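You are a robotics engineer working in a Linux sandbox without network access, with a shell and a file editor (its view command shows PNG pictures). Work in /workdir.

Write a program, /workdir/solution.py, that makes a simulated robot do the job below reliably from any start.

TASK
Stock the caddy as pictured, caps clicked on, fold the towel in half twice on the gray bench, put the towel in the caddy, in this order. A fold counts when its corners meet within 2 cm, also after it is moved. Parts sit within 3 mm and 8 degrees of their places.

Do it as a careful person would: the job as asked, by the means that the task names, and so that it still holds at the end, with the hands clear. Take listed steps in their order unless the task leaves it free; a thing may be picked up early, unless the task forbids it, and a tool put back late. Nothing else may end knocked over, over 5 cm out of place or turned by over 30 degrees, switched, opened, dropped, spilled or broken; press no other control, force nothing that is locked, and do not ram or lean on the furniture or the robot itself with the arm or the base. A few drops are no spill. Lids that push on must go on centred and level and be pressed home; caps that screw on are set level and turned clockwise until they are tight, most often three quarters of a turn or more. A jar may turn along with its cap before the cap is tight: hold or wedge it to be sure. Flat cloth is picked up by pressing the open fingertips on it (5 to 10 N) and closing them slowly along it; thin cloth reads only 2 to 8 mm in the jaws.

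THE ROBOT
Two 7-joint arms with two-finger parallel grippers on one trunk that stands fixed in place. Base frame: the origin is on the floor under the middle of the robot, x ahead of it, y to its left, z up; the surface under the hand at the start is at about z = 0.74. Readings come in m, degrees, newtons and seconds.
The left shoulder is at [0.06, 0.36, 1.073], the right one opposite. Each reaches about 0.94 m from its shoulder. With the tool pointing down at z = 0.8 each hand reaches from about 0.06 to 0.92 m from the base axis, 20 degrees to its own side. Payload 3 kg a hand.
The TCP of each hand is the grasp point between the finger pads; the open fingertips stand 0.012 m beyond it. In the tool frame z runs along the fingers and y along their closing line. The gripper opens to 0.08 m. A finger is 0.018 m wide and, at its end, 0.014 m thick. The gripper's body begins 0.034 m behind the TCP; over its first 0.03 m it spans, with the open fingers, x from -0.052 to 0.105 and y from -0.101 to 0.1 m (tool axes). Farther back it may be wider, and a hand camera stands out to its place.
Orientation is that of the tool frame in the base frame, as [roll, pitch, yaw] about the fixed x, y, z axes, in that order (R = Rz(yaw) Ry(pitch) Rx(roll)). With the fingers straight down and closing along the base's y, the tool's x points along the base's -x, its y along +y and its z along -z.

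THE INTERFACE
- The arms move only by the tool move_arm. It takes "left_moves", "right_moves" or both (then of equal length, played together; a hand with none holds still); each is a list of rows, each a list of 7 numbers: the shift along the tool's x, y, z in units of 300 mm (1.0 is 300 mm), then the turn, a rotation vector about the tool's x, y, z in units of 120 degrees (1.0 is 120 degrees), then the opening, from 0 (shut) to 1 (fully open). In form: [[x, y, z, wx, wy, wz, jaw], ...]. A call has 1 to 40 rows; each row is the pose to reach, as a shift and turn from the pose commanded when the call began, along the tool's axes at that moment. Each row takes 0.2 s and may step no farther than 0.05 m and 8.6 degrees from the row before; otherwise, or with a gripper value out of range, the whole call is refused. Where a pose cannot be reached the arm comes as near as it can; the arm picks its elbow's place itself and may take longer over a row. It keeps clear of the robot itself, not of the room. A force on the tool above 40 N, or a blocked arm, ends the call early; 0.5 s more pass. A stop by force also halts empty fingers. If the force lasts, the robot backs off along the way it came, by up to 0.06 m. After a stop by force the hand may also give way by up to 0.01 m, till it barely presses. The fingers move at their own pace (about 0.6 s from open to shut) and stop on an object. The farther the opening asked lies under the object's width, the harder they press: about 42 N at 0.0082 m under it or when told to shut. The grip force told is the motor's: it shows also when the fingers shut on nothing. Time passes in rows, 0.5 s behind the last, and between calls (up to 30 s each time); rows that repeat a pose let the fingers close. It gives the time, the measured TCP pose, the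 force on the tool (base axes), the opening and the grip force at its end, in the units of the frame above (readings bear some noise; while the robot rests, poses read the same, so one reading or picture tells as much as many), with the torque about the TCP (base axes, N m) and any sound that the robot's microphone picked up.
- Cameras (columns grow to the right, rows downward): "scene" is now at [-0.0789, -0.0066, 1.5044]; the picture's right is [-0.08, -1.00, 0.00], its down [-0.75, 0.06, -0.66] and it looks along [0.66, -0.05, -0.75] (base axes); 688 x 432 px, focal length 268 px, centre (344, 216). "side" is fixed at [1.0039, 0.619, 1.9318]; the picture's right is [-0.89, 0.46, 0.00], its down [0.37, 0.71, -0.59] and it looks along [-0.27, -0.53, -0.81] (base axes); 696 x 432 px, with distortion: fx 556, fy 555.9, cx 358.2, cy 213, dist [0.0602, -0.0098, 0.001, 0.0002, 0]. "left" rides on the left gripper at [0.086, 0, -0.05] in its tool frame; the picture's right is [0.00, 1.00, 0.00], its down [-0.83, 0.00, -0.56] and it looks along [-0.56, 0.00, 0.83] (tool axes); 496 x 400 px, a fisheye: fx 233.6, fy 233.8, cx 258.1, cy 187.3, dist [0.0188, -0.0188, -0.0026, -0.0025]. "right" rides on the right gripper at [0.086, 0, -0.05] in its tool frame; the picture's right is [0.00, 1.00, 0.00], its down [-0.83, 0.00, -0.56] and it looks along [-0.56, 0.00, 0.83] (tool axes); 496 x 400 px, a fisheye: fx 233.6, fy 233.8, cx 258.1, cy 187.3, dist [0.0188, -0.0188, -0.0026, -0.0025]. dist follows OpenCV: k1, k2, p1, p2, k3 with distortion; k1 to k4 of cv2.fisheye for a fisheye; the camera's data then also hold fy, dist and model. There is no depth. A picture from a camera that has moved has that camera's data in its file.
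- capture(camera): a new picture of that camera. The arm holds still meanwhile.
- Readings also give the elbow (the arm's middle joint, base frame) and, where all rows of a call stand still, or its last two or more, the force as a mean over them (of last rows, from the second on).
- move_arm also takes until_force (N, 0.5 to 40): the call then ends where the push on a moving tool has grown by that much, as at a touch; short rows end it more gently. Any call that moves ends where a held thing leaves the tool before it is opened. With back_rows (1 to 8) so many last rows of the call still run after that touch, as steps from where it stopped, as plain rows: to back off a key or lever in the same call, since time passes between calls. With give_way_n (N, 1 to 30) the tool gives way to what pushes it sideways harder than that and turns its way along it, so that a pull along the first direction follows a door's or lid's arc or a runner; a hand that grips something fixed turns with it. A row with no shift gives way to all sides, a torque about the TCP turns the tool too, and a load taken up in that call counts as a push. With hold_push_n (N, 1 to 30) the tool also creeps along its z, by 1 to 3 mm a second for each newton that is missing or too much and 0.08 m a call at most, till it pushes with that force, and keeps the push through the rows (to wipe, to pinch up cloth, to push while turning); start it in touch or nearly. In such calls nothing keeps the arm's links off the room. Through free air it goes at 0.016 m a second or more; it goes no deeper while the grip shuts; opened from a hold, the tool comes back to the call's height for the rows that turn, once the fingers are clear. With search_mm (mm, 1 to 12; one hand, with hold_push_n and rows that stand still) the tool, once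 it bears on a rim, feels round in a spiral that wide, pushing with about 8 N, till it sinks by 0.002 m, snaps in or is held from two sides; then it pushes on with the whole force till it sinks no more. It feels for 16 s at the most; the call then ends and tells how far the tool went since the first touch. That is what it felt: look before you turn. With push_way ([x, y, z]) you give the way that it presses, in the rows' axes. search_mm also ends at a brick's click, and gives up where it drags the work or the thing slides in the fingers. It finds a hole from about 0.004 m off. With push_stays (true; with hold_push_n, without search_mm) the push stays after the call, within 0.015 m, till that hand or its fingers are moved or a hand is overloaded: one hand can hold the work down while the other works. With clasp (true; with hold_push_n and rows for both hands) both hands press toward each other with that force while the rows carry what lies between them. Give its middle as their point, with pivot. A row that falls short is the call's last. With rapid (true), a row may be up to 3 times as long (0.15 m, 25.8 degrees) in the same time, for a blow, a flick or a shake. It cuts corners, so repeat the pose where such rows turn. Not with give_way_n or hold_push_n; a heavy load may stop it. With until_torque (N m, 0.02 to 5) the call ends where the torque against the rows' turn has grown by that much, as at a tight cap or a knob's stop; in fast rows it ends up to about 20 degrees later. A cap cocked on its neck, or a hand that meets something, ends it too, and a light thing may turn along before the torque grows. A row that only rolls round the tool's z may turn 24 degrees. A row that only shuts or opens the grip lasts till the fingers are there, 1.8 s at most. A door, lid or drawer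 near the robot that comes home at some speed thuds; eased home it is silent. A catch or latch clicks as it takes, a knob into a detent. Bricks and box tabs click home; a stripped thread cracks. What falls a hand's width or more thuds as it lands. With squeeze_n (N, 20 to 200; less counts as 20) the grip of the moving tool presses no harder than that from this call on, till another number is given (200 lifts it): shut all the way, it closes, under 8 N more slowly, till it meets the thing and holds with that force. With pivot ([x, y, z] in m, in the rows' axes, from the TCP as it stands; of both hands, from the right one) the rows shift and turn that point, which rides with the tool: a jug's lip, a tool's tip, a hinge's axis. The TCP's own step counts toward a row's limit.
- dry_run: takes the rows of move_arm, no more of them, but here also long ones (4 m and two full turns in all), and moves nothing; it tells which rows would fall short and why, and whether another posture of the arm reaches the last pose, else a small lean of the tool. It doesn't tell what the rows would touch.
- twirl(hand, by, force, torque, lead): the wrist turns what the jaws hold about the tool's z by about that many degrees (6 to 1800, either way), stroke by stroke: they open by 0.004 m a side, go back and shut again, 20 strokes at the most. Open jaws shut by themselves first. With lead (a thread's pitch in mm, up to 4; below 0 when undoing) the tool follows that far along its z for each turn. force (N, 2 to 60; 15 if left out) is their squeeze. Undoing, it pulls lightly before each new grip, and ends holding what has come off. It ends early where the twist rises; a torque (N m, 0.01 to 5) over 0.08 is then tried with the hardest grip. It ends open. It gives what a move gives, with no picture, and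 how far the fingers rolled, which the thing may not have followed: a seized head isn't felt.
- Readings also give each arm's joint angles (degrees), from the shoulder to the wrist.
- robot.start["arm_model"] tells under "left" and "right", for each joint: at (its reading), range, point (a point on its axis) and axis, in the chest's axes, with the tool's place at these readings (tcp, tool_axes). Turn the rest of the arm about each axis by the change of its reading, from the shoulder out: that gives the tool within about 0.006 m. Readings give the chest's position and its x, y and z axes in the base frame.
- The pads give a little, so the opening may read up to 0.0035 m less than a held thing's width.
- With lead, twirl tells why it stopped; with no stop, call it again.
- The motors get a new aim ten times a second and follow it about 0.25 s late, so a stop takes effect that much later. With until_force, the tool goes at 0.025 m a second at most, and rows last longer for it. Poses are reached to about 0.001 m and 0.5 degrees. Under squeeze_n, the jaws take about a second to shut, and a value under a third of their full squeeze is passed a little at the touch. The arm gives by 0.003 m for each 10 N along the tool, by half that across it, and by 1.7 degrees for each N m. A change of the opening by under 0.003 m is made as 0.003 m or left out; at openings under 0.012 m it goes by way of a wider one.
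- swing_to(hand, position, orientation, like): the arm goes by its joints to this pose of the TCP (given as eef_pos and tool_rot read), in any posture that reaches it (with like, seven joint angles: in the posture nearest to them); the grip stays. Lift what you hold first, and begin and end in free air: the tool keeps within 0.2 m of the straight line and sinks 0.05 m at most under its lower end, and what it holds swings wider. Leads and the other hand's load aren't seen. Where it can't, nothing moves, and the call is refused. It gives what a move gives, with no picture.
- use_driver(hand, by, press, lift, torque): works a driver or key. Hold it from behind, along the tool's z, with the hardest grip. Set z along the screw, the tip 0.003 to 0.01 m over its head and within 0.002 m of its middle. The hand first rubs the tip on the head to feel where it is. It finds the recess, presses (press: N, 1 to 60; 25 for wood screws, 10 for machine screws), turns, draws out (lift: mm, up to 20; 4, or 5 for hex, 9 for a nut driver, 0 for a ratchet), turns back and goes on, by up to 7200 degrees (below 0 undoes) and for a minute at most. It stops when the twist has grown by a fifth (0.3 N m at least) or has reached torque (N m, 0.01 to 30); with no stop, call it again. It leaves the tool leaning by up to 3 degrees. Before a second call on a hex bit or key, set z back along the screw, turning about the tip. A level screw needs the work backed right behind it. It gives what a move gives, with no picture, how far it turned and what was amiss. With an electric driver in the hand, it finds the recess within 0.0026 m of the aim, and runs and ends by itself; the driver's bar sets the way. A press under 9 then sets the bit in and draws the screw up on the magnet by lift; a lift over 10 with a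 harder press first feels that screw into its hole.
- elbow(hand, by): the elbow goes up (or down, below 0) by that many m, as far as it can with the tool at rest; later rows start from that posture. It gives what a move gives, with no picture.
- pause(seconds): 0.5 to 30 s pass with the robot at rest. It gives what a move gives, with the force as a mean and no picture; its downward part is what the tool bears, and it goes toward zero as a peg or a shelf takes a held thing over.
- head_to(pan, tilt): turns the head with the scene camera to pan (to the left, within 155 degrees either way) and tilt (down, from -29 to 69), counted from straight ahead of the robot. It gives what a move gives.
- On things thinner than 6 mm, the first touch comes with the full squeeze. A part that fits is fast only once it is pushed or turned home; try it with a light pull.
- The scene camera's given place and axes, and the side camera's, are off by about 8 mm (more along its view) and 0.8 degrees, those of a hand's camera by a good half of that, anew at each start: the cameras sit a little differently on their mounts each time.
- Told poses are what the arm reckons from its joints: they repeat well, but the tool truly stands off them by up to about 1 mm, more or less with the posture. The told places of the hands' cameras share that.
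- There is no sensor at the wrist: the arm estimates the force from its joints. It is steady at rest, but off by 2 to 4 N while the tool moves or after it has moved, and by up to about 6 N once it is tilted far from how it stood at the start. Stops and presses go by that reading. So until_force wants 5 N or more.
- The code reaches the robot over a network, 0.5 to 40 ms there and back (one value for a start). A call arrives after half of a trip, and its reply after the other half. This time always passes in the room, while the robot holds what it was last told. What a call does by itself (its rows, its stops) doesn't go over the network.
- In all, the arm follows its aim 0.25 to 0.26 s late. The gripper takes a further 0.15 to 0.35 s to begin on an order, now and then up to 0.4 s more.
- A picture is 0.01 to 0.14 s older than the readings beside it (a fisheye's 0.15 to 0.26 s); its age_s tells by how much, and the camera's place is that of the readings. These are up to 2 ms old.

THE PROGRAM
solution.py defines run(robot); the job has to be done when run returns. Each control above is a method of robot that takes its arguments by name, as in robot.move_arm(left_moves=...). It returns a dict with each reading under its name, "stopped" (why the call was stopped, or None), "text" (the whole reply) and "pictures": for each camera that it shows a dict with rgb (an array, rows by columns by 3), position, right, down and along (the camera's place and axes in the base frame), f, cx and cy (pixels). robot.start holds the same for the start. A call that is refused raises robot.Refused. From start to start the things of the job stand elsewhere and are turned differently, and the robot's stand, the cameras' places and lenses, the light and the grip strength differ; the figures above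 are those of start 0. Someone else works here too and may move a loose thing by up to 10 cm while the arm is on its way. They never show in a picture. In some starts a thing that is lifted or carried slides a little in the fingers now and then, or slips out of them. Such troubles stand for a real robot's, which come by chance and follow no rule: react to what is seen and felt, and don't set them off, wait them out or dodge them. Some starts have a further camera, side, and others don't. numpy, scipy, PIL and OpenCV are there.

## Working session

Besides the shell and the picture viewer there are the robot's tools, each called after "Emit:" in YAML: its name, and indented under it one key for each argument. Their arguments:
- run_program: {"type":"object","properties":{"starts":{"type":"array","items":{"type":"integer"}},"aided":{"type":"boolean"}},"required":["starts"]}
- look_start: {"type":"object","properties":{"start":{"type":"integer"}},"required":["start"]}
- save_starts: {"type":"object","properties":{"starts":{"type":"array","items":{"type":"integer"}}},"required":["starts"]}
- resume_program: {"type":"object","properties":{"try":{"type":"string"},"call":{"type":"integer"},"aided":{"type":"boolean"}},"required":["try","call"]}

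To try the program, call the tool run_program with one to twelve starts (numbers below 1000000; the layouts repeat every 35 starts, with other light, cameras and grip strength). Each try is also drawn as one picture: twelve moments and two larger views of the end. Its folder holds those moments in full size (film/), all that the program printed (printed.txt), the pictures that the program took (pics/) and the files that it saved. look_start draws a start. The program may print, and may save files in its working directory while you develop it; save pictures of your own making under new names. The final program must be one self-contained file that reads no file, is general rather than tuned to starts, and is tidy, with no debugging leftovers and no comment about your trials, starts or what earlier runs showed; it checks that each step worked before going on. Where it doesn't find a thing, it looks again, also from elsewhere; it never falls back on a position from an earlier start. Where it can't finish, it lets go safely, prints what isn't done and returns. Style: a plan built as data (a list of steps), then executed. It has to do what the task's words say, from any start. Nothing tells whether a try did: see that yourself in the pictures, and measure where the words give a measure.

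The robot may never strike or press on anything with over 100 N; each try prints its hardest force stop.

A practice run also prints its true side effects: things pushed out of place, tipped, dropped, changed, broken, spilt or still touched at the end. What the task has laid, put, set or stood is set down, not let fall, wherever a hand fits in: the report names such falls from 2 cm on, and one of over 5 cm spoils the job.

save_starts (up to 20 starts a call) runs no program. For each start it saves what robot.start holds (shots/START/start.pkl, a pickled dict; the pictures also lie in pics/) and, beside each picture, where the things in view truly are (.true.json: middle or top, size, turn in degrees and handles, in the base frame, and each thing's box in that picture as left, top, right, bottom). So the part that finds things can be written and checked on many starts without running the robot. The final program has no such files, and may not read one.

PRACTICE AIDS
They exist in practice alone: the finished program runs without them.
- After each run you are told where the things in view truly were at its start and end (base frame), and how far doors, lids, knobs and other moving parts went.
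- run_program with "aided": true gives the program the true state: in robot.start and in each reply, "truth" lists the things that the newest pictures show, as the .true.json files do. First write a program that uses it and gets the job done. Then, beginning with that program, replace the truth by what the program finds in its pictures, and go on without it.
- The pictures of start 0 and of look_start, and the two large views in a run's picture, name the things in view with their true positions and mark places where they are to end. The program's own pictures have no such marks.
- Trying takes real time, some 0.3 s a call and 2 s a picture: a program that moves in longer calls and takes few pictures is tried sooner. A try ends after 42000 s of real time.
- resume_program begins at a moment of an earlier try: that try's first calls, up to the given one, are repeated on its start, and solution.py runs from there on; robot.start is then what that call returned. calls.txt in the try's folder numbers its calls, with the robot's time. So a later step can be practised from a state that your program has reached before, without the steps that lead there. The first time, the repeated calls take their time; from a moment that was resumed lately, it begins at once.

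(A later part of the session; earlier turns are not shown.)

```bash
cd /workdir; cat > dev/listing2.py <<'E'
import json,glob,sys,pickle
import numpy as np
for s in map(int,sys.argv[1:]):
    seen={}
    d=pickle.load(open(f'shots/{s}/start.pkl','rb'))
    for f in sorted(glob.glob(f'shots/{s}/pics/*.true.json')):
        for t in json.load(open(f))['things']:
            k=(t['name'],tuple(t.get('centre',t.get('top'))))
            seen[k]=t
    out=[]
    tw=[t for k,t in seen.items() if t['name']=='towel'][0]
    c=np.array(tw['centre'])
    out.append(f"{s} {'S' if 'side' in d['pictures'] else '-'} towel{c[:2]}")
    for k,t in sorted(seen.items()):
        n=t['name']
        if n in('towel','gray bench') or 'top' in t: continue
        p=np.array(t['centre'])
        nm={'black bottle cap':'cap','care goods board':'board','care kit leaflet':'leaf'}.get(n,n.split()[0] if n!='towel tub' else 'tub')
        out.append(f"{nm}({(p[0]-c[0])*1000:.0f},{(p[1]-c[1])*1000:.0f},{p[2]*1000-740:.0f};{t['yaw']:.0f},{t['tilt']})")
    print(' '.join(out))
E
python3 dev/listing2.py $(seq 0 39)
```

```text
0 S towel[ 0.667 -0.12 ] cap(-158,405,20;79,0) cap(4,439,8;-152,180) blue(-49,301,42;1,0) caddy(-15,-330,12;-90,0) board(-65,326,6;-98,0) cleaner(-57,251,55;74,0) polish(134,362,18;-72,90) red(-121,258,42;-149,0) tub(94,520,30;-94,0)
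1 S towel[ 0.517 -0.221] cap(-174,321,8;22,0) cap(-14,281,20;71,0) blue(-99,180,14;-171,88) caddy(-15,-329,12;-90,0) board(-40,321,6;-90,0) cleaner(152,264,18;89,90) polish(75,359,55;46,0) red(-22,188,13;-175,88) tub(133,504,30;-81,0)
2 S towel[ 0.567 -0.17 ] cap(-156,227,8;-31,0) cap(71,226,8;-152,0) blue(72,376,42;-40,0) caddy(-15,-330,12;-90,0) board(-40,320,6;-90,0) cleaner(-102,263,55;-19,0) polish(-25,373,55;128,0) red(-130,373,42;6,0) tub(242,503,30;-80,0)
3 S towel[ 0.667 -0.171] cap(-99,373,20;64,0) cap(33,227,8;-60,0) blue(-22,268,42;153,0) caddy(-15,-329,12;-90,0) board(-40,321,6;-90,0) cleaner(142,332,18;-90,90) polish(15,462,18;-155,90) red(-3,331,42;-169,0) tub(153,533,30;-89,0)
4 S towel[ 0.567 -0.22 ] cap(-173,412,8;-125,0) cap(-119,414,8;-67,0) blue(93,415,30;-91,0) caddy(-15,-330,12;-90,0) board(-40,320,6;-90,0) cleaner(74,293,55;-121,0) polish(-90,328,55;-7,0) red(-66,250,42;31,0)
5 S towel[ 0.567 -0.17 ] cap(-155,329,20;133,0) cap(-26,276,20;161,0) blue(101,390,12;91,90) caddy(-15,-330,12;-90,0) board(-52,318,6;-88,0) cleaner(134,282,18;-89,90) polish(-4,473,18;2,90) red(-92,187,13;2,88) tub(272,462,30;-114,0)
6 S towel[ 0.517 -0.22 ] cap(-151,323,20;134,0) cap(-149,413,13;-4,90) blue(-72,313,42;37,0) caddy(-15,-330,12;-90,0) board(-46,321,6;-90,0) cleaner(85,465,18;-10,90) polish(15,382,55;10,0) red(-164,264,42;90,0) tub(248,502,30;-92,0)
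7 S towel[ 0.617 -0.121] cap(-139,445,8;108,180) cap(-88,323,20;133,0) blue(76,271,42;30,0) caddy(-15,-329,12;-90,0) board(-34,326,6;-84,0) cleaner(-111,163,19;-174,89) polish(148,350,18;-84,90) red(-70,399,42;-12,0)
8 S towel[ 0.467 -0.17 ] cap(-159,299,20;24,0) cap(-114,413,8;-16,0) blue(132,305,20;23,90) caddy(-15,-330,12;-90,0) board(-49,325,6;-82,0) leaf(343,69,133;-72,0) cleaner(-19,369,55;134,0) polish(113,380,18;78,90) red(-68,314,42;-96,0) tub(256,463,30;-99,0)
9 S towel[ 0.567 -0.17 ] cap(-159,373,20;-133,0) cap(-104,196,8;7,180) blue(-61,300,42;61,0) caddy(-15,-330,12;-90,0) board(-40,320,6;-90,0) cleaner(144,293,18;-91,90) polish(39,159,19;-1,89) red(-60,398,42;-15,0) tub(156,501,30;-84,0)
10 S towel[ 0.567 -0.17 ] cap(-203,363,8;-43,180) cap(-141,234,8;-146,0) blue(-82,382,42;-113,0) caddy(-15,-330,12;-90,0) board(-38,321,6;-94,0) leaf(345,31,133;-84,0) cleaner(64,275,55;-117,0) polish(152,339,18;-97,90) red(-6,369,42;172,0) tub(196,515,30;-85,0)
11 S towel[ 0.617 -0.121] cap(-115,246,20;39,0) cap(48,286,20;-170,0) blue(-107,323,42;-157,0) caddy(-15,-329,12;-90,0) board(-40,321,6;-90,0) cleaner(22,470,18;179,90) polish(52,160,19;180,89) red(-59,391,42;86,0)
12 S towel[ 0.517 -0.27 ] cap(-68,330,20;0,0) cap(56,253,20;101,0) blue(17,211,12;-153,90) caddy(-15,-330,12;-90,0) board(-43,329,6;-89,0) cleaner(20,350,55;-91,0) polish(147,356,18;93,90) red(34,451,12;-173,90) tub(248,454,30;-94,0)
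13 S towel[ 0.467 -0.12 ] cap(-139,265,20;169,0) cap(-32,322,20;160,0) blue(-70,257,42;156,0) caddy(-15,-330,12;-90,0) board(-39,310,6;-97,0) leaf(324,-80,133;-93,0) cleaner(7,256,55;110,0) polish(46,340,55;-97,0) red(12,426,12;144,90) tub(152,504,30;-98,0)
14 S towel[ 0.567 -0.17 ] cap(-183,396,13;-98,90) cap(-165,317,20;61,0) blue(-26,268,42;-124,0) caddy(-15,-330,12;-90,0) board(-47,345,6;-96,0) cleaner(53,412,55;-33,0) polish(-35,387,55;83,0) red(-55,336,42;-172,0)
15 S towel[ 0.617 -0.121] cap(-146,342,20;92,0) cap(-100,393,20;113,0) blue(118,280,12;38,90) caddy(-15,-329,12;-90,0) board(-40,340,6;-94,0) cleaner(-122,279,55;26,0) polish(7,259,55;-124,0) red(43,371,42;-178,0)
16 S towel[ 0.517 -0.22 ] cap(-169,227,8;-6,0) cap(-149,415,13;5,90) blue(11,340,42;103,0) caddy(-15,-330,12;-90,0) board(-39,316,6;-88,0) cleaner(15,274,55;-122,0) polish(68,348,55;-67,0) red(139,265,12;85,90) tub(68,516,30;-91,0)
17 S towel[ 0.517 -0.12 ] cap(-128,381,20;54,0) cap(-127,220,13;-4,90) blue(-5,293,42;-78,0) caddy(-15,-330,12;-90,0) board(-40,320,6;-90,0) leaf(362,59,133;-81,0) cleaner(63,244,55;169,0) polish(73,371,55;155,0) red(-86,295,42;-173,0) tub(129,534,30;-90,0)
18 S towel[ 0.467 -0.12 ] cap(-177,331,13;88,90) cap(38,288,20;138,0) blue(-35,397,42;131,0) caddy(-15,-330,12;-90,0) board(-40,320,6;-90,0) leaf(367,-74,133;-97,0) cleaner(-95,157,19;-179,89) polish(156,377,18;-90,90) red(-8,336,42;16,0) tub(186,527,30;-87,0)
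19 S towel[ 0.567 -0.22 ] cap(-155,307,20;22,0) cap(-116,274,20;113,0) blue(-1,286,42;-96,0) caddy(-15,-330,12;-90,0) board(-42,298,6;-71,0) cleaner(79,311,55;28,0) polish(-109,354,55;104,0) red(-28,436,12;-174,90) tub(179,518,30;-98,0)
20 S towel[ 0.567 -0.07 ] cap(-139,250,20;-155,0) cap(-103,334,20;-95,0) blue(-62,263,42;-127,0) caddy(-15,-330,12;-90,0) board(-44,314,6;-94,0) cleaner(-1,255,55;-50,0) polish(5,380,55;170,0) red(55,357,42;-108,0) tub(249,477,30;-100,0)
21 S towel[ 0.517 -0.071] cap(-137,385,20;120,0) cap(38,414,20;122,0) blue(-107,331,42;111,0) caddy(-15,-329,12;-90,0) board(-45,329,6;-81,0) leaf(338,-34,133;-97,0) cleaner(9,298,55;-155,0) polish(-61,356,55;-171,0) red(118,357,12;112,90) tub(250,486,30;-107,0)
22 S towel[ 0.467 -0.27 ] cap(-36,238,8;-163,0) cap(-14,286,20;-100,0) blue(-60,195,13;34,88) caddy(-15,-330,12;-90,0) board(-74,328,6;-84,0) leaf(374,-6,133;-82,0) cleaner(42,295,55;-60,0) polish(-152,371,55;27,0) red(-148,252,42;-61,0) tub(202,483,30;-99,0)
23 S towel[ 0.567 -0.27 ] cap(-82,232,14;-169,35) cap(10,316,20;-121,0) blue(-102,448,12;171,90) caddy(-15,-330,12;-90,0) board(-54,326,6;-85,0) cleaner(122,300,18;95,90) polish(55,403,55;-174,0) red(-102,325,42;-6,0)
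24 S towel[ 0.517 -0.27 ] cap(-172,246,14;49,33) cap(96,353,13;-94,90) blue(-118,316,42;-11,0) caddy(-15,-330,12;-90,0) board(-40,320,6;-90,0) cleaner(-98,251,55;136,0) polish(-16,168,19;171,89) red(7,336,42;-49,0) tub(277,461,30;-64,0)
25 S towel[ 0.567 -0.27 ] cap(-172,298,14;76,34) cap(32,440,8;3,180) blue(-117,300,42;157,0) caddy(-15,-330,12;-90,0) board(-40,320,6;-90,0) leaf(327,-2,133;-106,0) cleaner(-2,296,55;-80,0) polish(40,360,55;-90,0) red(-80,393,42;-176,0) tub(232,456,30;-102,0)
26 S towel[ 0.567 -0.221] cap(-178,339,13;79,90) cap(28,243,20;-41,0) blue(-118,190,13;-163,88) caddy(-15,-329,12;-90,0) board(-40,321,6;-90,0) cleaner(-108,289,55;175,0) polish(60,301,55;-104,0) red(-6,349,42;100,0)
27 S towel[ 0.567 -0.22 ] cap(-138,426,13;-176,89) cap(54,379,20;-16,0) blue(-7,362,42;55,0) caddy(-15,-330,12;-90,0) board(-52,323,6;-95,0) cleaner(6,255,55;-142,0) polish(-147,298,55;-152,0) red(103,279,12;-92,90)
28 S towel[ 0.467 -0.17 ] cap(-145,352,20;58,0) cap(36,247,20;57,0) blue(-110,288,42;171,0) caddy(-15,-330,12;-90,0) board(-44,317,6;-90,0) leaf(343,-81,133;-95,0) cleaner(-118,470,18;-2,90) polish(26,395,55;37,0) red(-64,374,42;116,0)
29 S towel[ 0.667 -0.07 ] cap(-138,393,20;-172,0) cap(13,260,20;-102,0) blue(-136,339,42;-130,0) caddy(-15,-330,12;-90,0) board(-37,332,6;-86,0) cleaner(-137,163,19;3,89) polish(22,360,55;-119,0) red(130,399,20;-94,90)
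30 S towel[ 0.517 -0.071] cap(-118,415,8;-92,0) cap(-106,213,8;169,180) blue(33,391,42;-158,0) caddy(-15,-329,12;-90,0) board(-32,324,6;-89,0) leaf(329,-88,133;-71,0) cleaner(86,168,19;4,89) polish(-100,322,55;153,0) red(16,279,42;168,0) tub(167,517,30;-100,0)
31 S towel[ 0.517 -0.221] cap(-88,327,20;62,0) cap(94,351,8;163,0) blue(-36,254,42;56,0) caddy(-15,-329,12;-90,0) board(-40,321,6;-90,0) cleaner(142,277,18;90,90) polish(44,383,55;77,0) red(-150,263,42;-5,0) tub(36,497,30;-88,0)
32 S towel[ 0.467 -0.22 ] cap(-166,396,14;-78,38) cap(-8,225,14;8,33) blue(-108,360,42;-153,0) caddy(-15,-330,12;-90,0) board(-48,329,6;-104,0) cleaner(119,268,18;-104,90) polish(-39,352,55;167,0) red(-27,459,20;-104,90) tub(243,464,30;-114,0)
33 S towel[ 0.467 -0.07 ] cap(-144,395,20;-134,0) cap(36,323,20;178,0) blue(-8,257,42;35,0) caddy(-15,-330,12;-90,0) board(-38,324,6;-87,0) leaf(323,18,133;-79,0) cleaner(84,260,55;-6,0) polish(157,326,18;-86,90) red(-75,351,42;66,0) tub(93,501,30;-92,0)
34 S towel[ 0.667 -0.17 ] cap(-146,443,8;-79,180) cap(26,303,20;55,0) blue(-55,181,14;-177,88) caddy(-15,-330,12;-90,0) board(-54,321,6;-88,0) cleaner(15,171,19;-9,89) polish(44,367,55;30,0) red(-49,299,42;85,0) tub(191,515,30;-82,0)
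35 S towel[ 0.667 -0.12 ] cap(-158,405,20;79,0) cap(4,439,8;-152,180) blue(-49,301,42;1,0) caddy(-15,-330,12;-90,0) board(-65,326,6;-98,0) cleaner(-57,251,55;74,0) polish(134,362,18;-72,90) red(-121,258,42;-149,0)
36 S towel[ 0.517 -0.221] cap(-174,321,8;22,0) cap(-14,281,20;71,0) blue(-99,180,14;-171,88) caddy(-15,-329,12;-90,0) board(-40,321,6;-90,0) cleaner(152,264,18;89,90) polish(75,359,55;46,0) red(-22,188,13;-175,88) tub(133,504,30;-81,0)
37 S towel[ 0.567 -0.17 ] cap(-156,227,8;-31,0) cap(71,226,8;-152,0) blue(72,376,42;-40,0) caddy(-15,-330,12;-90,0) board(-40,320,6;-90,0) cleaner(-102,263,55;-19,0) polish(-25,373,55;128,0) red(-130,373,42;6,0) tub(242,503,30;-80,0)
38 S towel[ 0.667 -0.17 ] cap(-99,372,20;64,0) cap(33,226,8;-60,0) blue(-22,267,42;153,0) caddy(-15,-330,12;-90,0) cleaner(142,331,18;-90,90) polish(15,461,18;-155,90) red(-3,330,42;-169,0)
39 S towel[ 0.567 -0.22 ] cap(-173,412,8;-125,0) cap(-119,414,8;-67,0) blue(93,415,30;-91,0) caddy(-15,-330,12;-90,0) board(-40,320,6;-90,0) cleaner(74,293,55;-121,0) polish(-90,328,55;-7,0) red(-66,250,42;31,0)
```

```bash
cd /workdir; python3 -c "
from PIL import Image
im=Image.open('shots/0/pics/000_scene.png').crop((310,85,440,155)).resize((1300,700),Image.BICUBIC); im.save('dev/a.png')
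ims=[Image.open(f'shots/{s}/pics/000_scene.png').crop((150,60,560,340)) for s in range(1,13)]
W=Image.new('RGB',(410*4,280*3))
for i,m in enumerate(ims): W.paste(m,((i%4)*410,(i//4)*280))
W.save('dev/b.png')
"
```

```text
(no output)
```

View /workdir/dev/a.png

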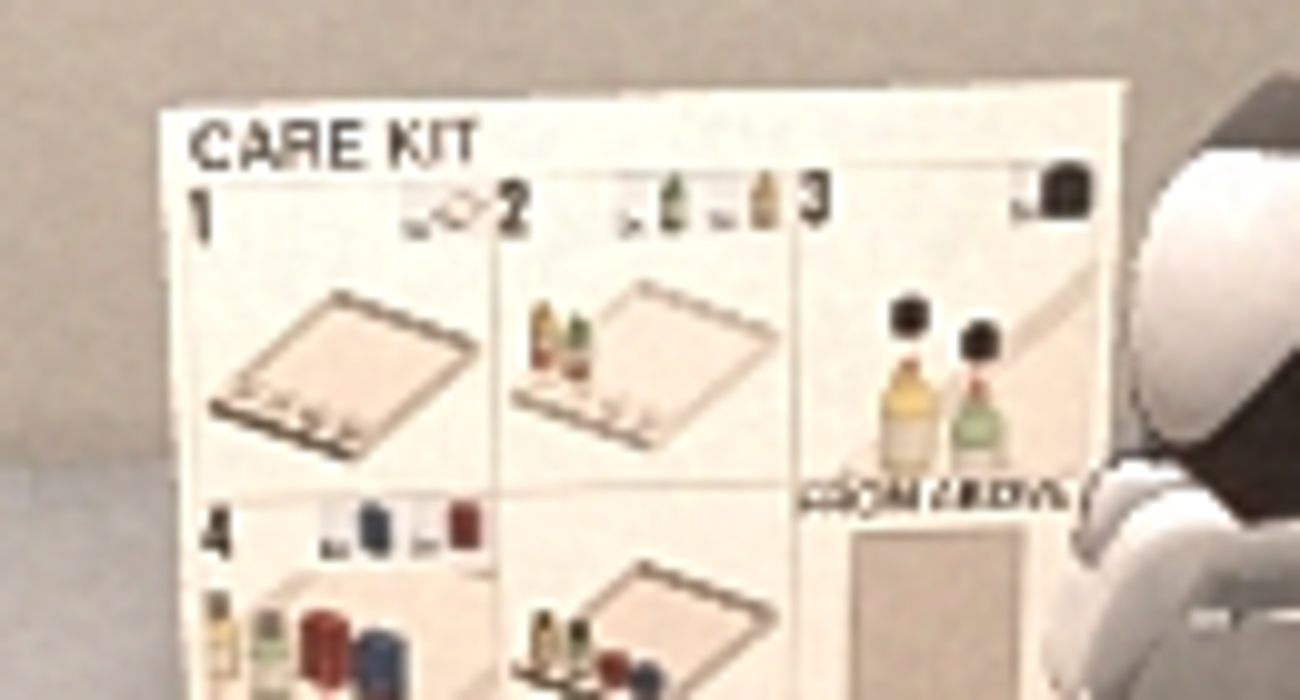

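View /workdir/dev/b.png

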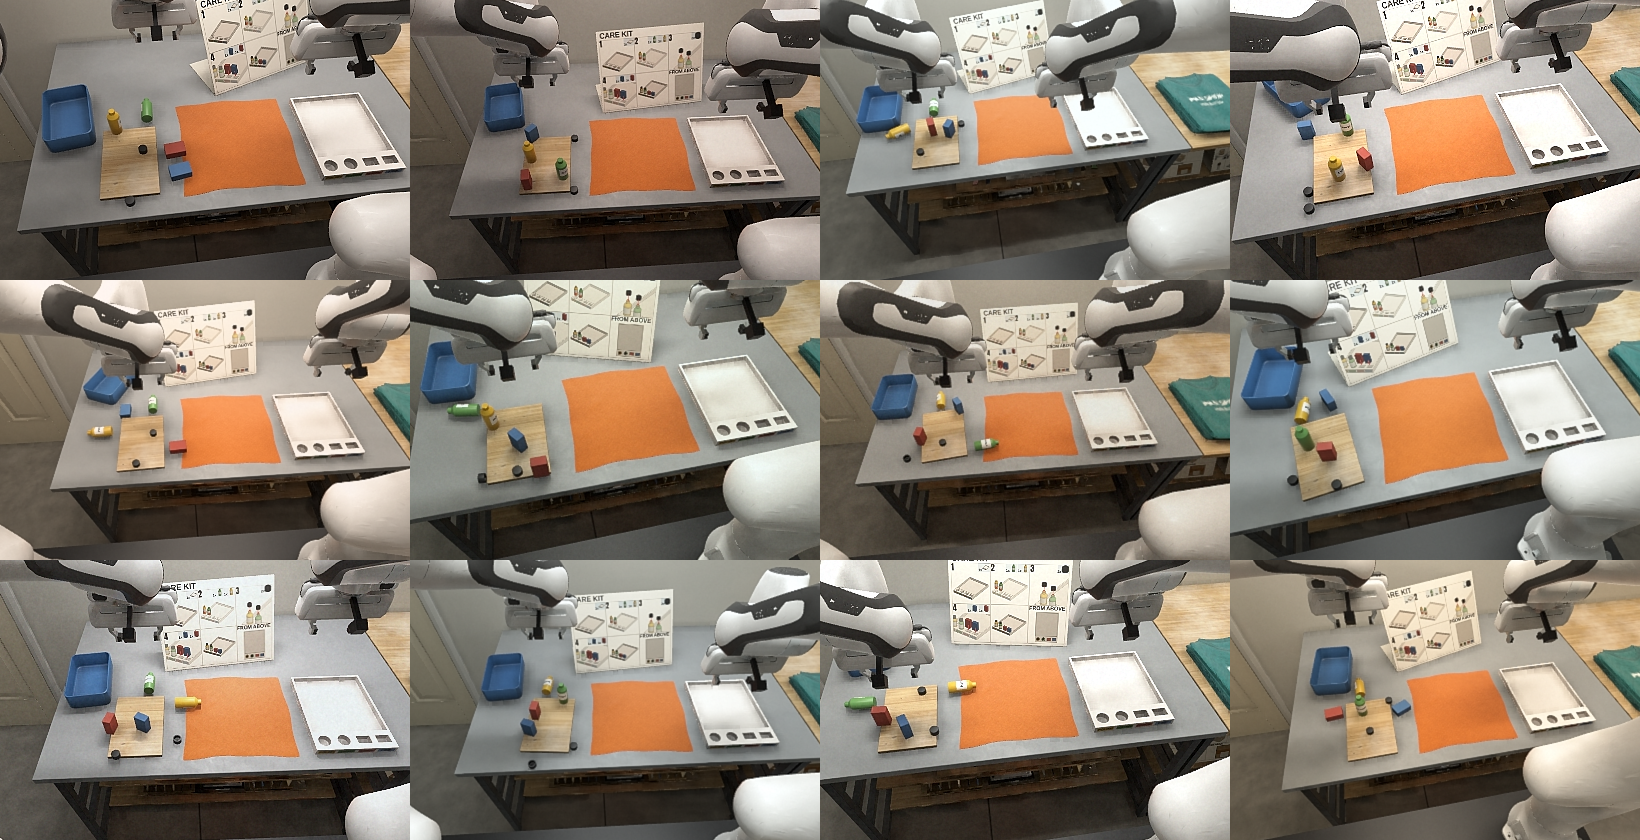

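```bash
cd /workdir; python3 -c "
from PIL import Image
import pickle,numpy as np
ims=[]
for s in [8,10,13,17,18,21,22,25,28,30,33,9]:
    im=Image.open(f'shots/{s}/pics/000_scene.png').crop((270,30,470,190)).resize((500,400),Image.BICUBIC); ims.append(im)
W=Image.new('RGB',(500*4,400*3))
for i,m in enumerate(ims): W.paste(m,((i%4)*500,(i//4)*400))
W.save('dev/b.png')
for s in range(40):
    d=pickle.load(open(f'shots/{s}/start.pkl','rb'))
    p=d['pictures']
    print(s,[(k,p[k]['rgb'].shape[:2],p[k]['f'],p[k].get('model')) for k in p], d['left_tool_rot'],d['right_tool_rot'],np.round(p['scene']['position'],2))
" | cut -c1-260
```

```text
0 [('scene', (432, 688), 267.8, None), ('right', (400, 496), 233.6, 'fisheye'), ('left', (400, 496), 233.6, 'fisheye'), ('side', (432, 696), 556.0, 'radial')] [180.0, 0.0, -179.9] [180.0, 0.0, 179.9] [-0.08 -0.01  1.5 ]
1 [('scene', (432, 688), 322.8, None), ('right', (400, 496), 233.6, 'fisheye'), ('left', (400, 496), 233.6, 'fisheye'), ('side', (432, 696), 460.3, 'radial')] [-180.0, 0.0, -180.0] [180.0, 0.0, 179.9] [-0.08 -0.01  1.5 ]
2 [('scene', (432, 688), 282.5, None), ('right', (400, 496), 233.6, 'fisheye'), ('left', (400, 496), 233.6, 'fisheye'), ('side', (432, 696), 364.1, 'radial')] [-180.0, 0.0, -179.9] [-180.0, 0.0, 180.0] [-0.08 -0.01  1.5 ]
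3 [('scene', (432, 688), 266.3, None), ('right', (400, 496), 233.6, 'fisheye'), ('left', (400, 496), 233.6, 'fisheye'), ('side', (432, 696), 386.8, 'radial')] [179.9, -0.1, -180.0] [-180.0, 0.1, -179.9] [-0.08 -0.01  1.5 ]
4 [('scene', (432, 688), 328.5, None), ('right', (400, 496), 233.6, 'fisheye'), ('left', (400, 496), 233.6, 'fisheye'), ('side', (432, 696), 539.5, 'radial')] [180.0, 0.0, -179.9] [-180.0, -0.1, 179.9] [-0.08 -0.02  1.5 ]
5 [('scene', (432, 688), 259.3, None), ('right', (400, 496), 233.6, 'fisheye'), ('left', (400, 496), 233.6, 'fisheye'), ('side', (432, 696), 520.4, 'radial')] [-180.0, 0.0, 180.0] [-180.0, 0.0, -180.0] [-0.08 -0.01  1.5 ]
6 [('scene', (432, 688), 327.9, None), ('right', (400, 496), 233.6, 'fisheye'), ('left', (400, 496), 233.6, 'fisheye'), ('side', (432, 696), 580.2, 'radial')] [-180.0, 0.0, 180.0] [-180.0, 0.0, -179.9] [-0.09 -0.02  1.49]
7 [('scene', (432, 688), 257.3, None), ('right', (400, 496), 233.6, 'fisheye'), ('left', (400, 496), 233.6, 'fisheye'), ('side', (432, 696), 382.1, 'radial')] [180.0, 0.0, 180.0] [-180.0, 0.0, 180.0] [-0.08 -0.01  1.5 ]
8 [('scene', (432, 688), 323.6, None), ('right', (400, 496), 233.6, 'fisheye'), ('left', (400, 496), 233.6, 'fisheye'), ('side', (432, 696), 579.9, 'radial')] [-180.0, 0.0, -179.9] [180.0, -0.1, 180.0] [-0.09 -0.02  1.49]
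9 [('scene', (432, 688), 302.0, None), ('right', (400, 496), 233.6, 'fisheye'), ('left', (400, 496), 233.6, 'fisheye'), ('side', (432, 696), 580.2, 'radial')] [180.0, 0.0, 180.0] [180.0, -0.1, -180.0] [-0.08 -0.    1.5 ]
10 [('scene', (432, 688), 269.5, None), ('right', (400, 496), 233.6, 'fisheye'), ('left', (400, 496), 233.6, 'fisheye'), ('side', (432, 696), 399.1, 'radial')] [180.0, 0.1, -180.0] [-180.0, 0.0, -180.0] [-0.08 -0.    1.5 ]
11 [('scene', (432, 688), 330.4, None), ('right', (400, 496), 233.6, 'fisheye'), ('left', (400, 496), 233.6, 'fisheye'), ('side', (432, 696), 404.8, 'radial')] [-180.0, 0.1, -179.9] [180.0, 0.1, 180.0] [-0.08 -0.01  1.5 ]
12 [('scene', (432, 688), 263.8, None), ('right', (400, 496), 233.6, 'fisheye'), ('left', (400, 496), 233.6, 'fisheye'), ('side', (432, 696), 563.1, 'radial')] [-180.0, 0.0, -179.9] [-180.0, 0.1, -179.9] [-0.09 -0.02  1.5 ]
13 [('scene', (432, 688), 268.7, None), ('right', (400, 496), 233.6, 'fisheye'), ('left', (400, 496), 233.6, 'fisheye'), ('side', (432, 696), 523.7, 'radial')] [180.0, 0.0, -179.9] [180.0, 0.0, 180.0] [-0.09 -0.02  1.49]
14 [('scene', (432, 688), 285.3, None), ('right', (400, 496), 233.6, 'fisheye'), ('left', (400, 496), 233.6, 'fisheye'), ('side', (432, 696), 396.5, 'radial')] [-180.0, 0.0, -179.9] [-180.0, 0.0, -180.0] [-0.08 -0.01  1.5 ]
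15 [('scene', (432, 688), 276.3, None), ('right', (400, 496), 233.6, 'fisheye'), ('left', (400, 496), 233.6, 'fisheye'), ('side', (432, 696), 536.9, 'radial')] [-179.9, -0.2, -179.8] [180.0, 0.0, -180.0] [-0.08 -0.01  1.5 ]
16 [('scene', (432, 688), 270.5, None), ('right', (400, 496), 233.6, 'fisheye'), ('left', (400, 496), 233.6, 'fisheye'), ('side', (432, 696), 465.6, 'radial')] [180.0, -0.1, -179.7] [-180.0, 0.0, -179.9] [-0.09 -0.02  1.49]
17 [('scene', (432, 688), 312.0, None), ('right', (400, 496), 233.6, 'fisheye'), ('left', (400, 496), 233.6, 'fisheye'), ('side', (432, 696), 571.5, 'radial')] [180.0, 0.0, 180.0] [180.0, 0.0, -179.9] [-0.09 -0.01  1.5 ]
18 [('scene', (432, 688), 318.8, None), ('right', (400, 496), 233.6, 'fisheye'), ('left', (400, 496), 233.6, 'fisheye'), ('side', (432, 696), 447.0, 'radial')] [-180.0, -0.1, 180.0] [-180.0, 0.0, -180.0] [-0.09 -0.01  1.5 ]
19 [('scene', (432, 688), 259.5, None), ('right', (400, 496), 233.6, 'fisheye'), ('left', (400, 496), 233.6, 'fisheye'), ('side', (432, 696), 580.2, 'radial')] [-180.0, 0.0, -179.8] [180.0, 0.1, -179.9] [-0.08 -0.01  1.5 ]
20 [('scene', (432, 688), 274.6, None), ('right', (400, 496), 233.6, 'fisheye'), ('left', (400, 496), 233.6, 'fisheye'), ('side', (432, 696), 526.4, 'radial')] [180.0, 0.0, 180.0] [-180.0, 0.0, 180.0] [-0.08 -0.01  1.5 ]
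21 [('scene', (432, 688), 258.9, None), ('right', (400, 496), 233.6, 'fisheye'), ('left', (400, 496), 233.6, 'fisheye'), ('side', (432, 696), 506.3, 'radial')] [-180.0, 0.0, 180.0] [-180.0, 0.0, -179.9] [-0.08 -0.    1.5 ]
22 [('scene', (432, 688), 282.7, None), ('right', (400, 496), 233.6, 'fisheye'), ('left', (400, 496), 233.6, 'fisheye'), ('side', (432, 696), 505.7, 'radial')] [180.0, 0.0, -179.9] [-180.0, 0.0, -180.0] [-0.09 -0.02  1.49]
23 [('scene', (432, 688), 323.6, None), ('right', (400, 496), 233.6, 'fisheye'), ('left', (400, 496), 233.6, 'fisheye'), ('side', (432, 696), 375.9, 'radial')] [180.0, 0.0, -179.9] [-180.0, 0.1, -180.0] [-0.08 -0.01  1.5 ]
24 [('scene', (432, 688), 268.9, None), ('right', (400, 496), 233.6, 'fisheye'), ('left', (400, 496), 233.6, 'fisheye'), ('side', (432, 696), 580.2, 'radial')] [-180.0, 0.0, -179.9] [180.0, 0.0, -179.9] [-0.09 -0.01  1.5 ]
25 [('scene', (432, 688), 300.4, None), ('right', (400, 496), 233.6, 'fisheye'), ('left', (400, 496), 233.6, 'fisheye'), ('side', (432, 696), 580.2, 'radial')] [-180.0, 0.0, 180.0] [179.9, 0.1, -179.9] [-0.08 -0.01  1.5 ]
26 [('scene', (432, 688), 266.0, None), ('right', (400, 496), 233.6, 'fisheye'), ('left', (400, 496), 233.6, 'fisheye'), ('side', (432, 696), 560.2, 'radial')] [180.0, 0.0, -180.0] [-180.0, 0.0, -180.0] [-0.08 -0.01  1.5 ]
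27 [('scene', (432, 688), 277.9, None), ('right', (400, 496), 233.6, 'fisheye'), ('left', (400, 496), 233.6, 'fisheye'), ('side', (432, 696), 401.5, 'radial')] [180.0, 0.0, -179.9] [180.0, 0.0, -180.0] [-0.08 -0.02  1.5 ]
28 [('scene', (432, 688), 297.3, None), ('right', (400, 496), 233.6, 'fisheye'), ('left', (400, 496), 233.6, 'fisheye'), ('side', (432, 696), 487.4, 'radial')] [-180.0, 0.1, -180.0] [180.0, 0.1, -179.9] [-0.09 -0.02  1.49]
29 [('scene', (432, 688), 276.1, None), ('right', (400, 496), 233.6, 'fisheye'), ('left', (400, 496), 233.6, 'fisheye'), ('side', (432, 696), 448.1, 'radial')] [-180.0, 0.0, -179.9] [-180.0, 0.0, -180.0] [-0.08 -0.01  1.51]
30 [('scene', (432, 688), 307.6, None), ('right', (400, 496), 233.6, 'fisheye'), ('left', (400, 496), 233.6, 'fisheye'), ('side', (432, 696), 484.4, 'radial')] [180.0, 0.1, 179.9] [180.0, 0.0, 180.0] [-0.08 -0.01  1.5 ]
31 [('scene', (432, 688), 327.4, None), ('right', (400, 496), 233.6, 'fisheye'), ('left', (400, 496), 233.6, 'fisheye'), ('side', (432, 696), 566.5, 'radial')] [-180.0, 0.0, -180.0] [180.0, 0.0, 180.0] [-0.09 -0.01  1.5 ]
32 [('scene', (432, 688), 277.2, None), ('right', (400, 496), 233.6, 'fisheye'), ('left', (400, 496), 233.6, 'fisheye'), ('side', (432, 696), 566.9, 'radial')] [-180.0, 0.0, -179.8] [180.0, 0.1, -180.0] [-0.09 -0.02  1.49]
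33 [('scene', (432, 688), 274.0, None), ('right', (400, 496), 233.6, 'fisheye'), ('left', (400, 496), 233.6, 'fisheye'), ('side', (432, 696), 448.7, 'radial')] [180.0, 0.0, 180.0] [-180.0, -0.1, -179.9] [-0.08 -0.    1.5 ]
34 [('scene', (432, 688), 309.2, None), ('right', (400, 496), 233.6, 'fisheye'), ('left', (400, 496), 233.6, 'fisheye'), ('side', (432, 696), 580.2, 'radial')] [-180.0, 0.0, -179.9] [180.0, -0.1, -180.0] [-0.08 -0.01  1.5 ]
35 [('scene', (432, 688), 303.8, None), ('right', (400, 496), 233.6, 'fisheye'), ('left', (400, 496), 233.6, 'fisheye'), ('side', (432, 696), 580.2, 'radial')] [-179.9, 0.0, -179.9] [-180.0, 0.0, 180.0] [-0.08 -0.    1.51]
36 [('scene', (432, 688), 269.2, None), ('right', (400, 496), 233.6, 'fisheye'), ('left', (400, 496), 233.6, 'fisheye'), ('side', (432, 696), 439.9, 'radial')] [180.0, 0.1, -180.0] [180.0, 0.0, -180.0] [-0.08 -0.01  1.5 ]
37 [('scene', (432, 688), 257.8, None), ('right', (400, 496), 233.6, 'fisheye'), ('left', (400, 496), 233.6, 'fisheye'), ('side', (432, 696), 541.6, 'radial')] [180.0, 0.0, -179.9] [-180.0, 0.0, -179.9] [-0.08 -0.    1.5 ]
38 [('scene', (432, 688), 258.0, None), ('right', (400, 496), 233.6, 'fisheye'), ('left', (400, 496), 233.6, 'fisheye'), ('side', (432, 696), 580.2, 'radial')] [180.0, 0.0, 180.0] [-180.0, 0.0, -179.9] [-0.08 -0.    1.5 ]
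39 [('scene', (432, 688), 292.3, None), ('right', (400, 496), 233.6, 'fisheye'), ('left', (400, 496), 233.6, 'fisheye'), ('side', (432, 696), 498.0, 'radial')] [-180.0, 0.1, 180.0] [179.9, 0.1, 180.0] [-0.08 -0.01  1.5 ]
```

View /workdir/dev/b.png

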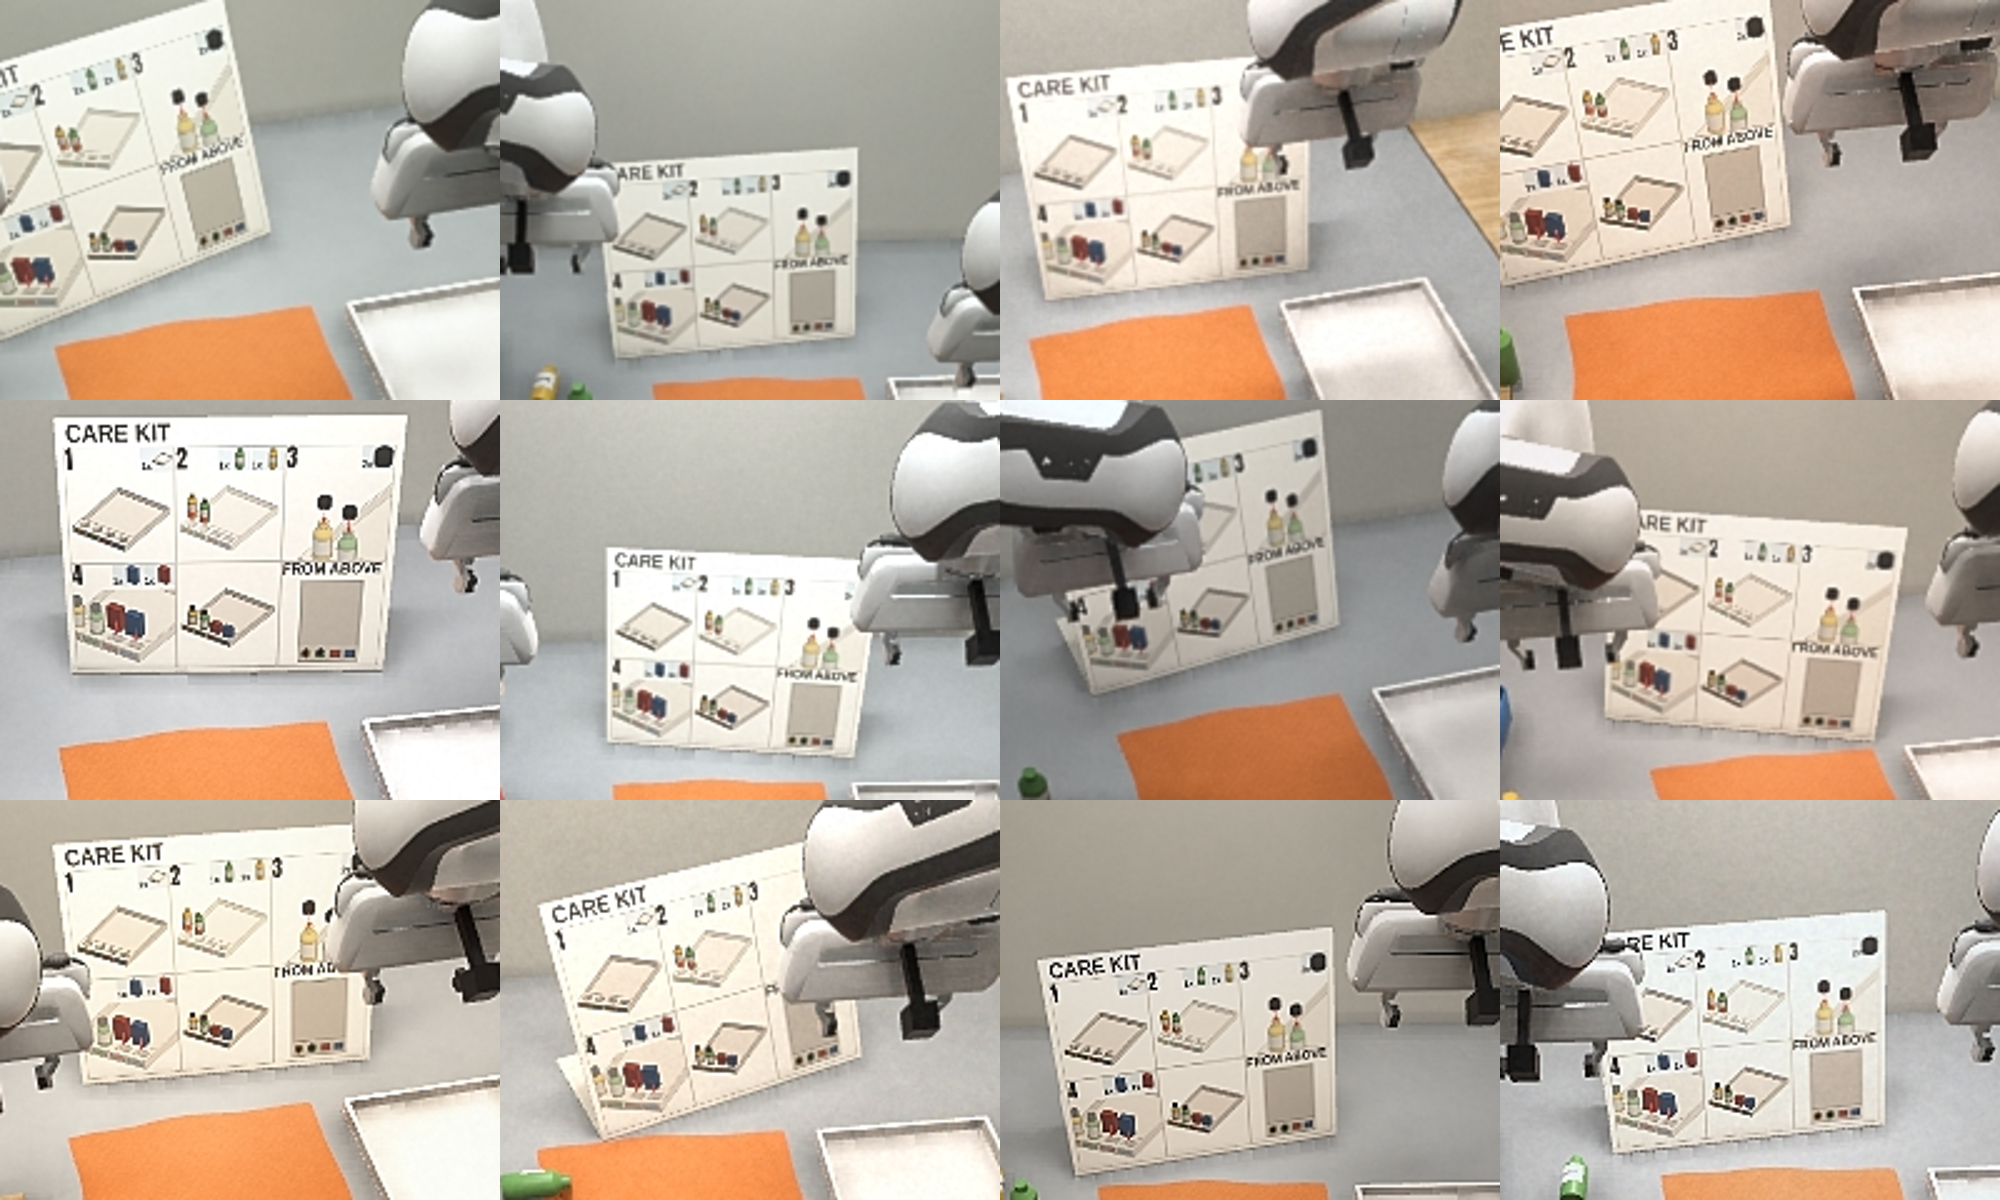

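```bash
cd /workdir; cat > dev/explore_base.py <<'E'
import numpy as np, time, pickle, cv2
from scipy.spatial.transform import Rotation as Rot
def pose(p,R):
    T=np.eye(4);T[:3,:3]=R;T[:3,3]=p;return T
DOWN=np.diag([-1.,1,-1])
def Rz(a): return Rot.from_euler('z',a,degrees=True).as_matrix()
def Ry(a): return Rot.from_euler('y',a,degrees=True).as_matrix()
def Rx(a): return Rot.from_euler('x',a,degrees=True).as_matrix()
class Bot:
    def __init__(s,robot):
        s.r=robot; s.last=robot.start; s.log=[]
        s.cmd={h:s.meas(h) for h in('left','right')}; s.jaw={'left':1,'right':1}
    def meas(s,h):
        return pose(s.last[h+'_eef_pos'],Rot.from_euler('xyz',s.last[h+'_tool_rot'],degrees=True).as_matrix())
    def rows(s,h,Ts,jaws):
        A=np.linalg.inv(s.cmd[h]); out=[]
        for T,j in zip(Ts,jaws):
            D=A@T
            out.append([*map(float,D[:3,3]/.3),*map(float,Rot.from_matrix(D[:3,:3]).as_rotvec(degrees=True)/120),float(j)])
        return out
    def go(s,h,T,jaw=None,step=.04,n=None,**kw):
        T0=s.cmd[h]; j0=s.jaw[h]; jaw=j0 if jaw is None else jaw
        rv=Rot.from_matrix(T0[:3,:3].T@T[:3,:3]).as_rotvec(degrees=True)
        n=n or int(max(1,np.ceil(np.linalg.norm(T[:3,3]-T0[:3,3])/step),np.ceil(np.linalg.norm(rv)/8)))
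        Ts=[pose(T0[:3,3]+(T[:3,3]-T0[:3,3])*k/n,T0[:3,:3]@Rot.from_rotvec(rv*k/n,degrees=True).as_matrix()) for k in range(1,n+1)]
        t=time.time()
        s.last=s.r.move_arm(**{h+'_moves':s.rows(h,Ts,[jaw]*n)},**kw)
        s.jaw[h]=jaw
        s.cmd[h]=T if not s.last['stopped'] else s.meas(h)
        print('go',h,np.round(T[:3,3],4),'n',n,'->',s.last[h+'_eef_pos'],s.last[h+'_tool_rot'],s.last[h+'_force'],s.last[h+'_gripper_width'],s.last['stopped'],'t',s.last['time'],'real %.1f'%(time.time()-t),list(s.last.get('pictures',{})))
        s.log.append(s.last)
        return s.last
    def cap(s,c):
        t=time.time()
        r=s.r.capture(camera=c); s.log.append(r); print('cap',c,'real %.1f'%(time.time()-t),list(r.get('pictures',{})),r.get('time')); return r
    def save(s): pickle.dump([s.r.start]+s.log,open('log.pkl','wb'))
E
cat dev/explore_base.py > solution.py; cat >> solution.py <<'E'
def run(robot):
    b=Bot(robot)
    print([m for m in dir(robot) if not m.startswith('_')])
    r=b.go('right',pose([.56,-.45,.90],DOWN))
    print(r['text']); print(r.keys())
    r=b.cap('right'); print(r['text']); print(r.keys())
    b.go('right',pose([.57,-.45,.82],DOWN)); b.cap('right')
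    b.go('right',pose([.53,-.45,.80],DOWN),jaw=0.3); b.cap('right')
    b.go('left',pose([.70,.30,.90],DOWN)); b.cap('left')
    b.go('left',pose([.60,.22,.89],DOWN)); b.cap('left')
    b.go('left',pose([.55,.10,1.0],DOWN))
    b.go('right',pose([.55,-.35,1.0],DOWN),jaw=1)
    b.go('right',pose([.55,-.15,.97],Rx(60)@Rz(90)@DOWN)); b.cap('right')
    b.go('left',pose([.55,.08,1.0],Rz(90)@DOWN)); b.cap('right'); b.cap('scene')
    b.go('left',pose([.55,.08,1.0],Rz(0)@DOWN))
    b.go('left',pose([.55,.08,1.0],Rz(-90)@DOWN)); b.cap('right'); b.cap('scene')
    print(robot.dry_run(left_moves=[[0,0,-.3,0,0,0,1],[0,3,-.3,0,0,0,1]]))
    b.save()
E
```

```text
(no output)
```

Emit:
run_program:
  starts: [0]
  aided: true

```text
start 0: the program ran to its end; ended at 24 s after 22 calls; force stops 0; side effects: none; picture: runs/003_start0/film.png
truly, at the start (base frame, m): polish bottle middle [0.801, 0.242, 0.758], turned -72.0 degrees; cleaner bottle middle [0.61, 0.131, 0.795], turned 74.0 degrees; red buffing block middle [0.546, 0.138, 0.782], turned -149.0 degrees; blue buffing block middle [0.618, 0.181, 0.782], turned 1.0 degrees; black bottle cap middle [0.671, 0.319, 0.748], turned -152.0 degrees; black bottle cap middle [0.509, 0.285, 0.76], turned 79.0 degrees; towel middle [0.667, -0.12, 0.741], its own corners [[0.493, 0.059, 0.741], [0.492, -0.283, 0.741], [0.833, -0.293, 0.741], [0.834, 0.051, 0.741]], 100% lying open; gray bench top [0.847, -0.12, 0.74], turned 90.0 degrees; caddy top [0.681, -0.45, 0.746], turned -90.0 degrees; caddy middle [0.652, -0.45, 0.752], turned -90.0 degrees; care goods board middle [0.602, 0.206, 0.746], turned -98.0 degrees; towel tub middle [0.761, 0.4, 0.77], turned -94.0 degrees
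truly, at the end (base frame, m): polish bottle middle [0.801, 0.242, 0.758], turned -72.0 degrees; cleaner bottle middle [0.61, 0.131, 0.795], turned 74.0 degrees; red buffing block middle [0.546, 0.138, 0.782], turned -149.0 degrees; blue buffing block middle [0.618, 0.181, 0.782], turned 1.0 degrees; black bottle cap middle [0.671, 0.319, 0.748], turned -152.0 degrees; black bottle cap middle [0.509, 0.285, 0.76], turned 79.0 degrees; towel middle [0.667, -0.12, 0.741], its own corners [[0.493, 0.059, 0.741], [0.492, -0.283, 0.741], [0.833, -0.293, 0.741], [0.834, 0.051, 0.741]], 100% lying open; gray bench top [0.847, -0.12, 0.74], turned 90.0 degrees; caddy top [0.681, -0.45, 0.746], turned -90.0 degrees; care goods board middle [0.602, 0.206, 0.746], turned -98.0 degrees; caddy middle [0.652, -0.45, 0.752], turned -90.0 degrees
0.08 1.  ] n 12 -> [0.5505, 0.0795, 0.9997] [179.9, -0.1, -90.2] [-1.4, -0.8, 0.1] 0.08 None t 17.4 real 2.0 []
cap right real 0.5 ['right'] None
cap scene real 0.5 ['scene'] None
go left [0.55 0.08 1.  ] n 12 -> [0.5502, 0.0796, 1.0001] [-179.9, -0.1, 179.5] [-1.0, -1.4, 1.5] 0.08 None t 20.4 real 1.9 []
go left [0.55 0.08 1.  ] n 12 -> [0.5501, 0.0794, 1.0] [-179.9, -0.1, 89.9] [-2.0, -1.1, 0.0] 0.08 None t 23.4 real 1.9 []
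cap right real 0.9 ['right'] None
cap scene real 0.6 ['scene'] None
{'stopped': None, 'text': 'left hand would fall short: row 2 (row 2: the arm is stretched; short by 0.671 m and 0.0 degrees; no clear posture reaches the last pose from here)', 'left hand would fall short': 'row 2 (row 2: the arm is stretched; short by 0.671 m and 0.0 degrees; no clear posture reaches the last pose from here)', 'truth': [{'name': 'polish bottle', 'centre': [0.801, 0.242, 0.758], 'size': [0.036, 0.036, 0.087], 'yaw': -72.0, 'tilt': 90, 'foot_top_z': [0.734, 0.782]}, {'name': 'cleaner bottle', 'centre': [0.61, 0.131, 0.795], 'size': [0.036, 0.036, 0.087], 'yaw': 74.0, 'tilt': 0, 'foot_top_z': [0.752, 0.839]}, {'name': 'red buffing block', 'centre': [0.546, 0.138, 0.782], 'size': [0.04, 0.025, 0.06], 'yaw': -149.0, 'tilt': 0, 'foot_top_z': [0.752, 0.812]}, {'name': 'blue buffing block', 'centre': [0.618, 0.181, 0.782], 'size': [0.04, 0.025, 0.06], 'yaw': 1.0, 'tilt': 0, 'foot_top_z': [0.752, 0.812]}, {'name': 'black bottle cap', 'centre': [0.671, 0.319, 0.748], 'size': [0.026, 0.026, 0.016], 'yaw': -152.0, 'tilt': 180, 'foot_top_z': [0.74, 0.756]}, {'name': 'black bottle cap', 'centre': [0.509, 0.285, 0.76], 'size': [0.026, 0.026, 0.016], 'yaw': 79.0, 'tilt': 0, 'foot_top_z': [0.752, 0.768]}, {'name': 'towel', 'centre': [0.667, -0.12, 0.741], 'corners': [[0.493, 0.059, 0.741], [0.492, -0.283, 0.741], [0.833, -0.293, 0.741], [0.834, 0.051, 0.741]], 'top_z': 0.742, 'own_corners': [[0.493, 0.059, 0.741], [0.492, -0.283, 0.741], [0.833, -0.293, 0.741], [0.834, 0.051, 0.741]], 'lies_open': 1.0}, {'name': 'gray bench', 'top': [0.847, -0.12, 0.74], 'size': [1.2, 0.79], 'yaw': 90.0}, {'name': 'caddy', 'top': [0.681, -0.45, 0.746], 'size': [0.224, 0.236], 'yaw': -90.0}, {'name': 'care goods board',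 'centre': [0.602, 0.206, 0.746], 'size': [0.16, 0.24, 0.012], 'yaw': -98.0, 'tilt': 0, 'foot_top_z': [0.74, 0.752]}, {'name': 'caddy', 'centre': [0.652, -0.45, 0.752], 'size': [0.24, 0.31, 0.024], 'yaw': -90.0, 'tilt': 0, 'foot_top_z': [0.74, 0.764]}], 'pictures': {}}
```

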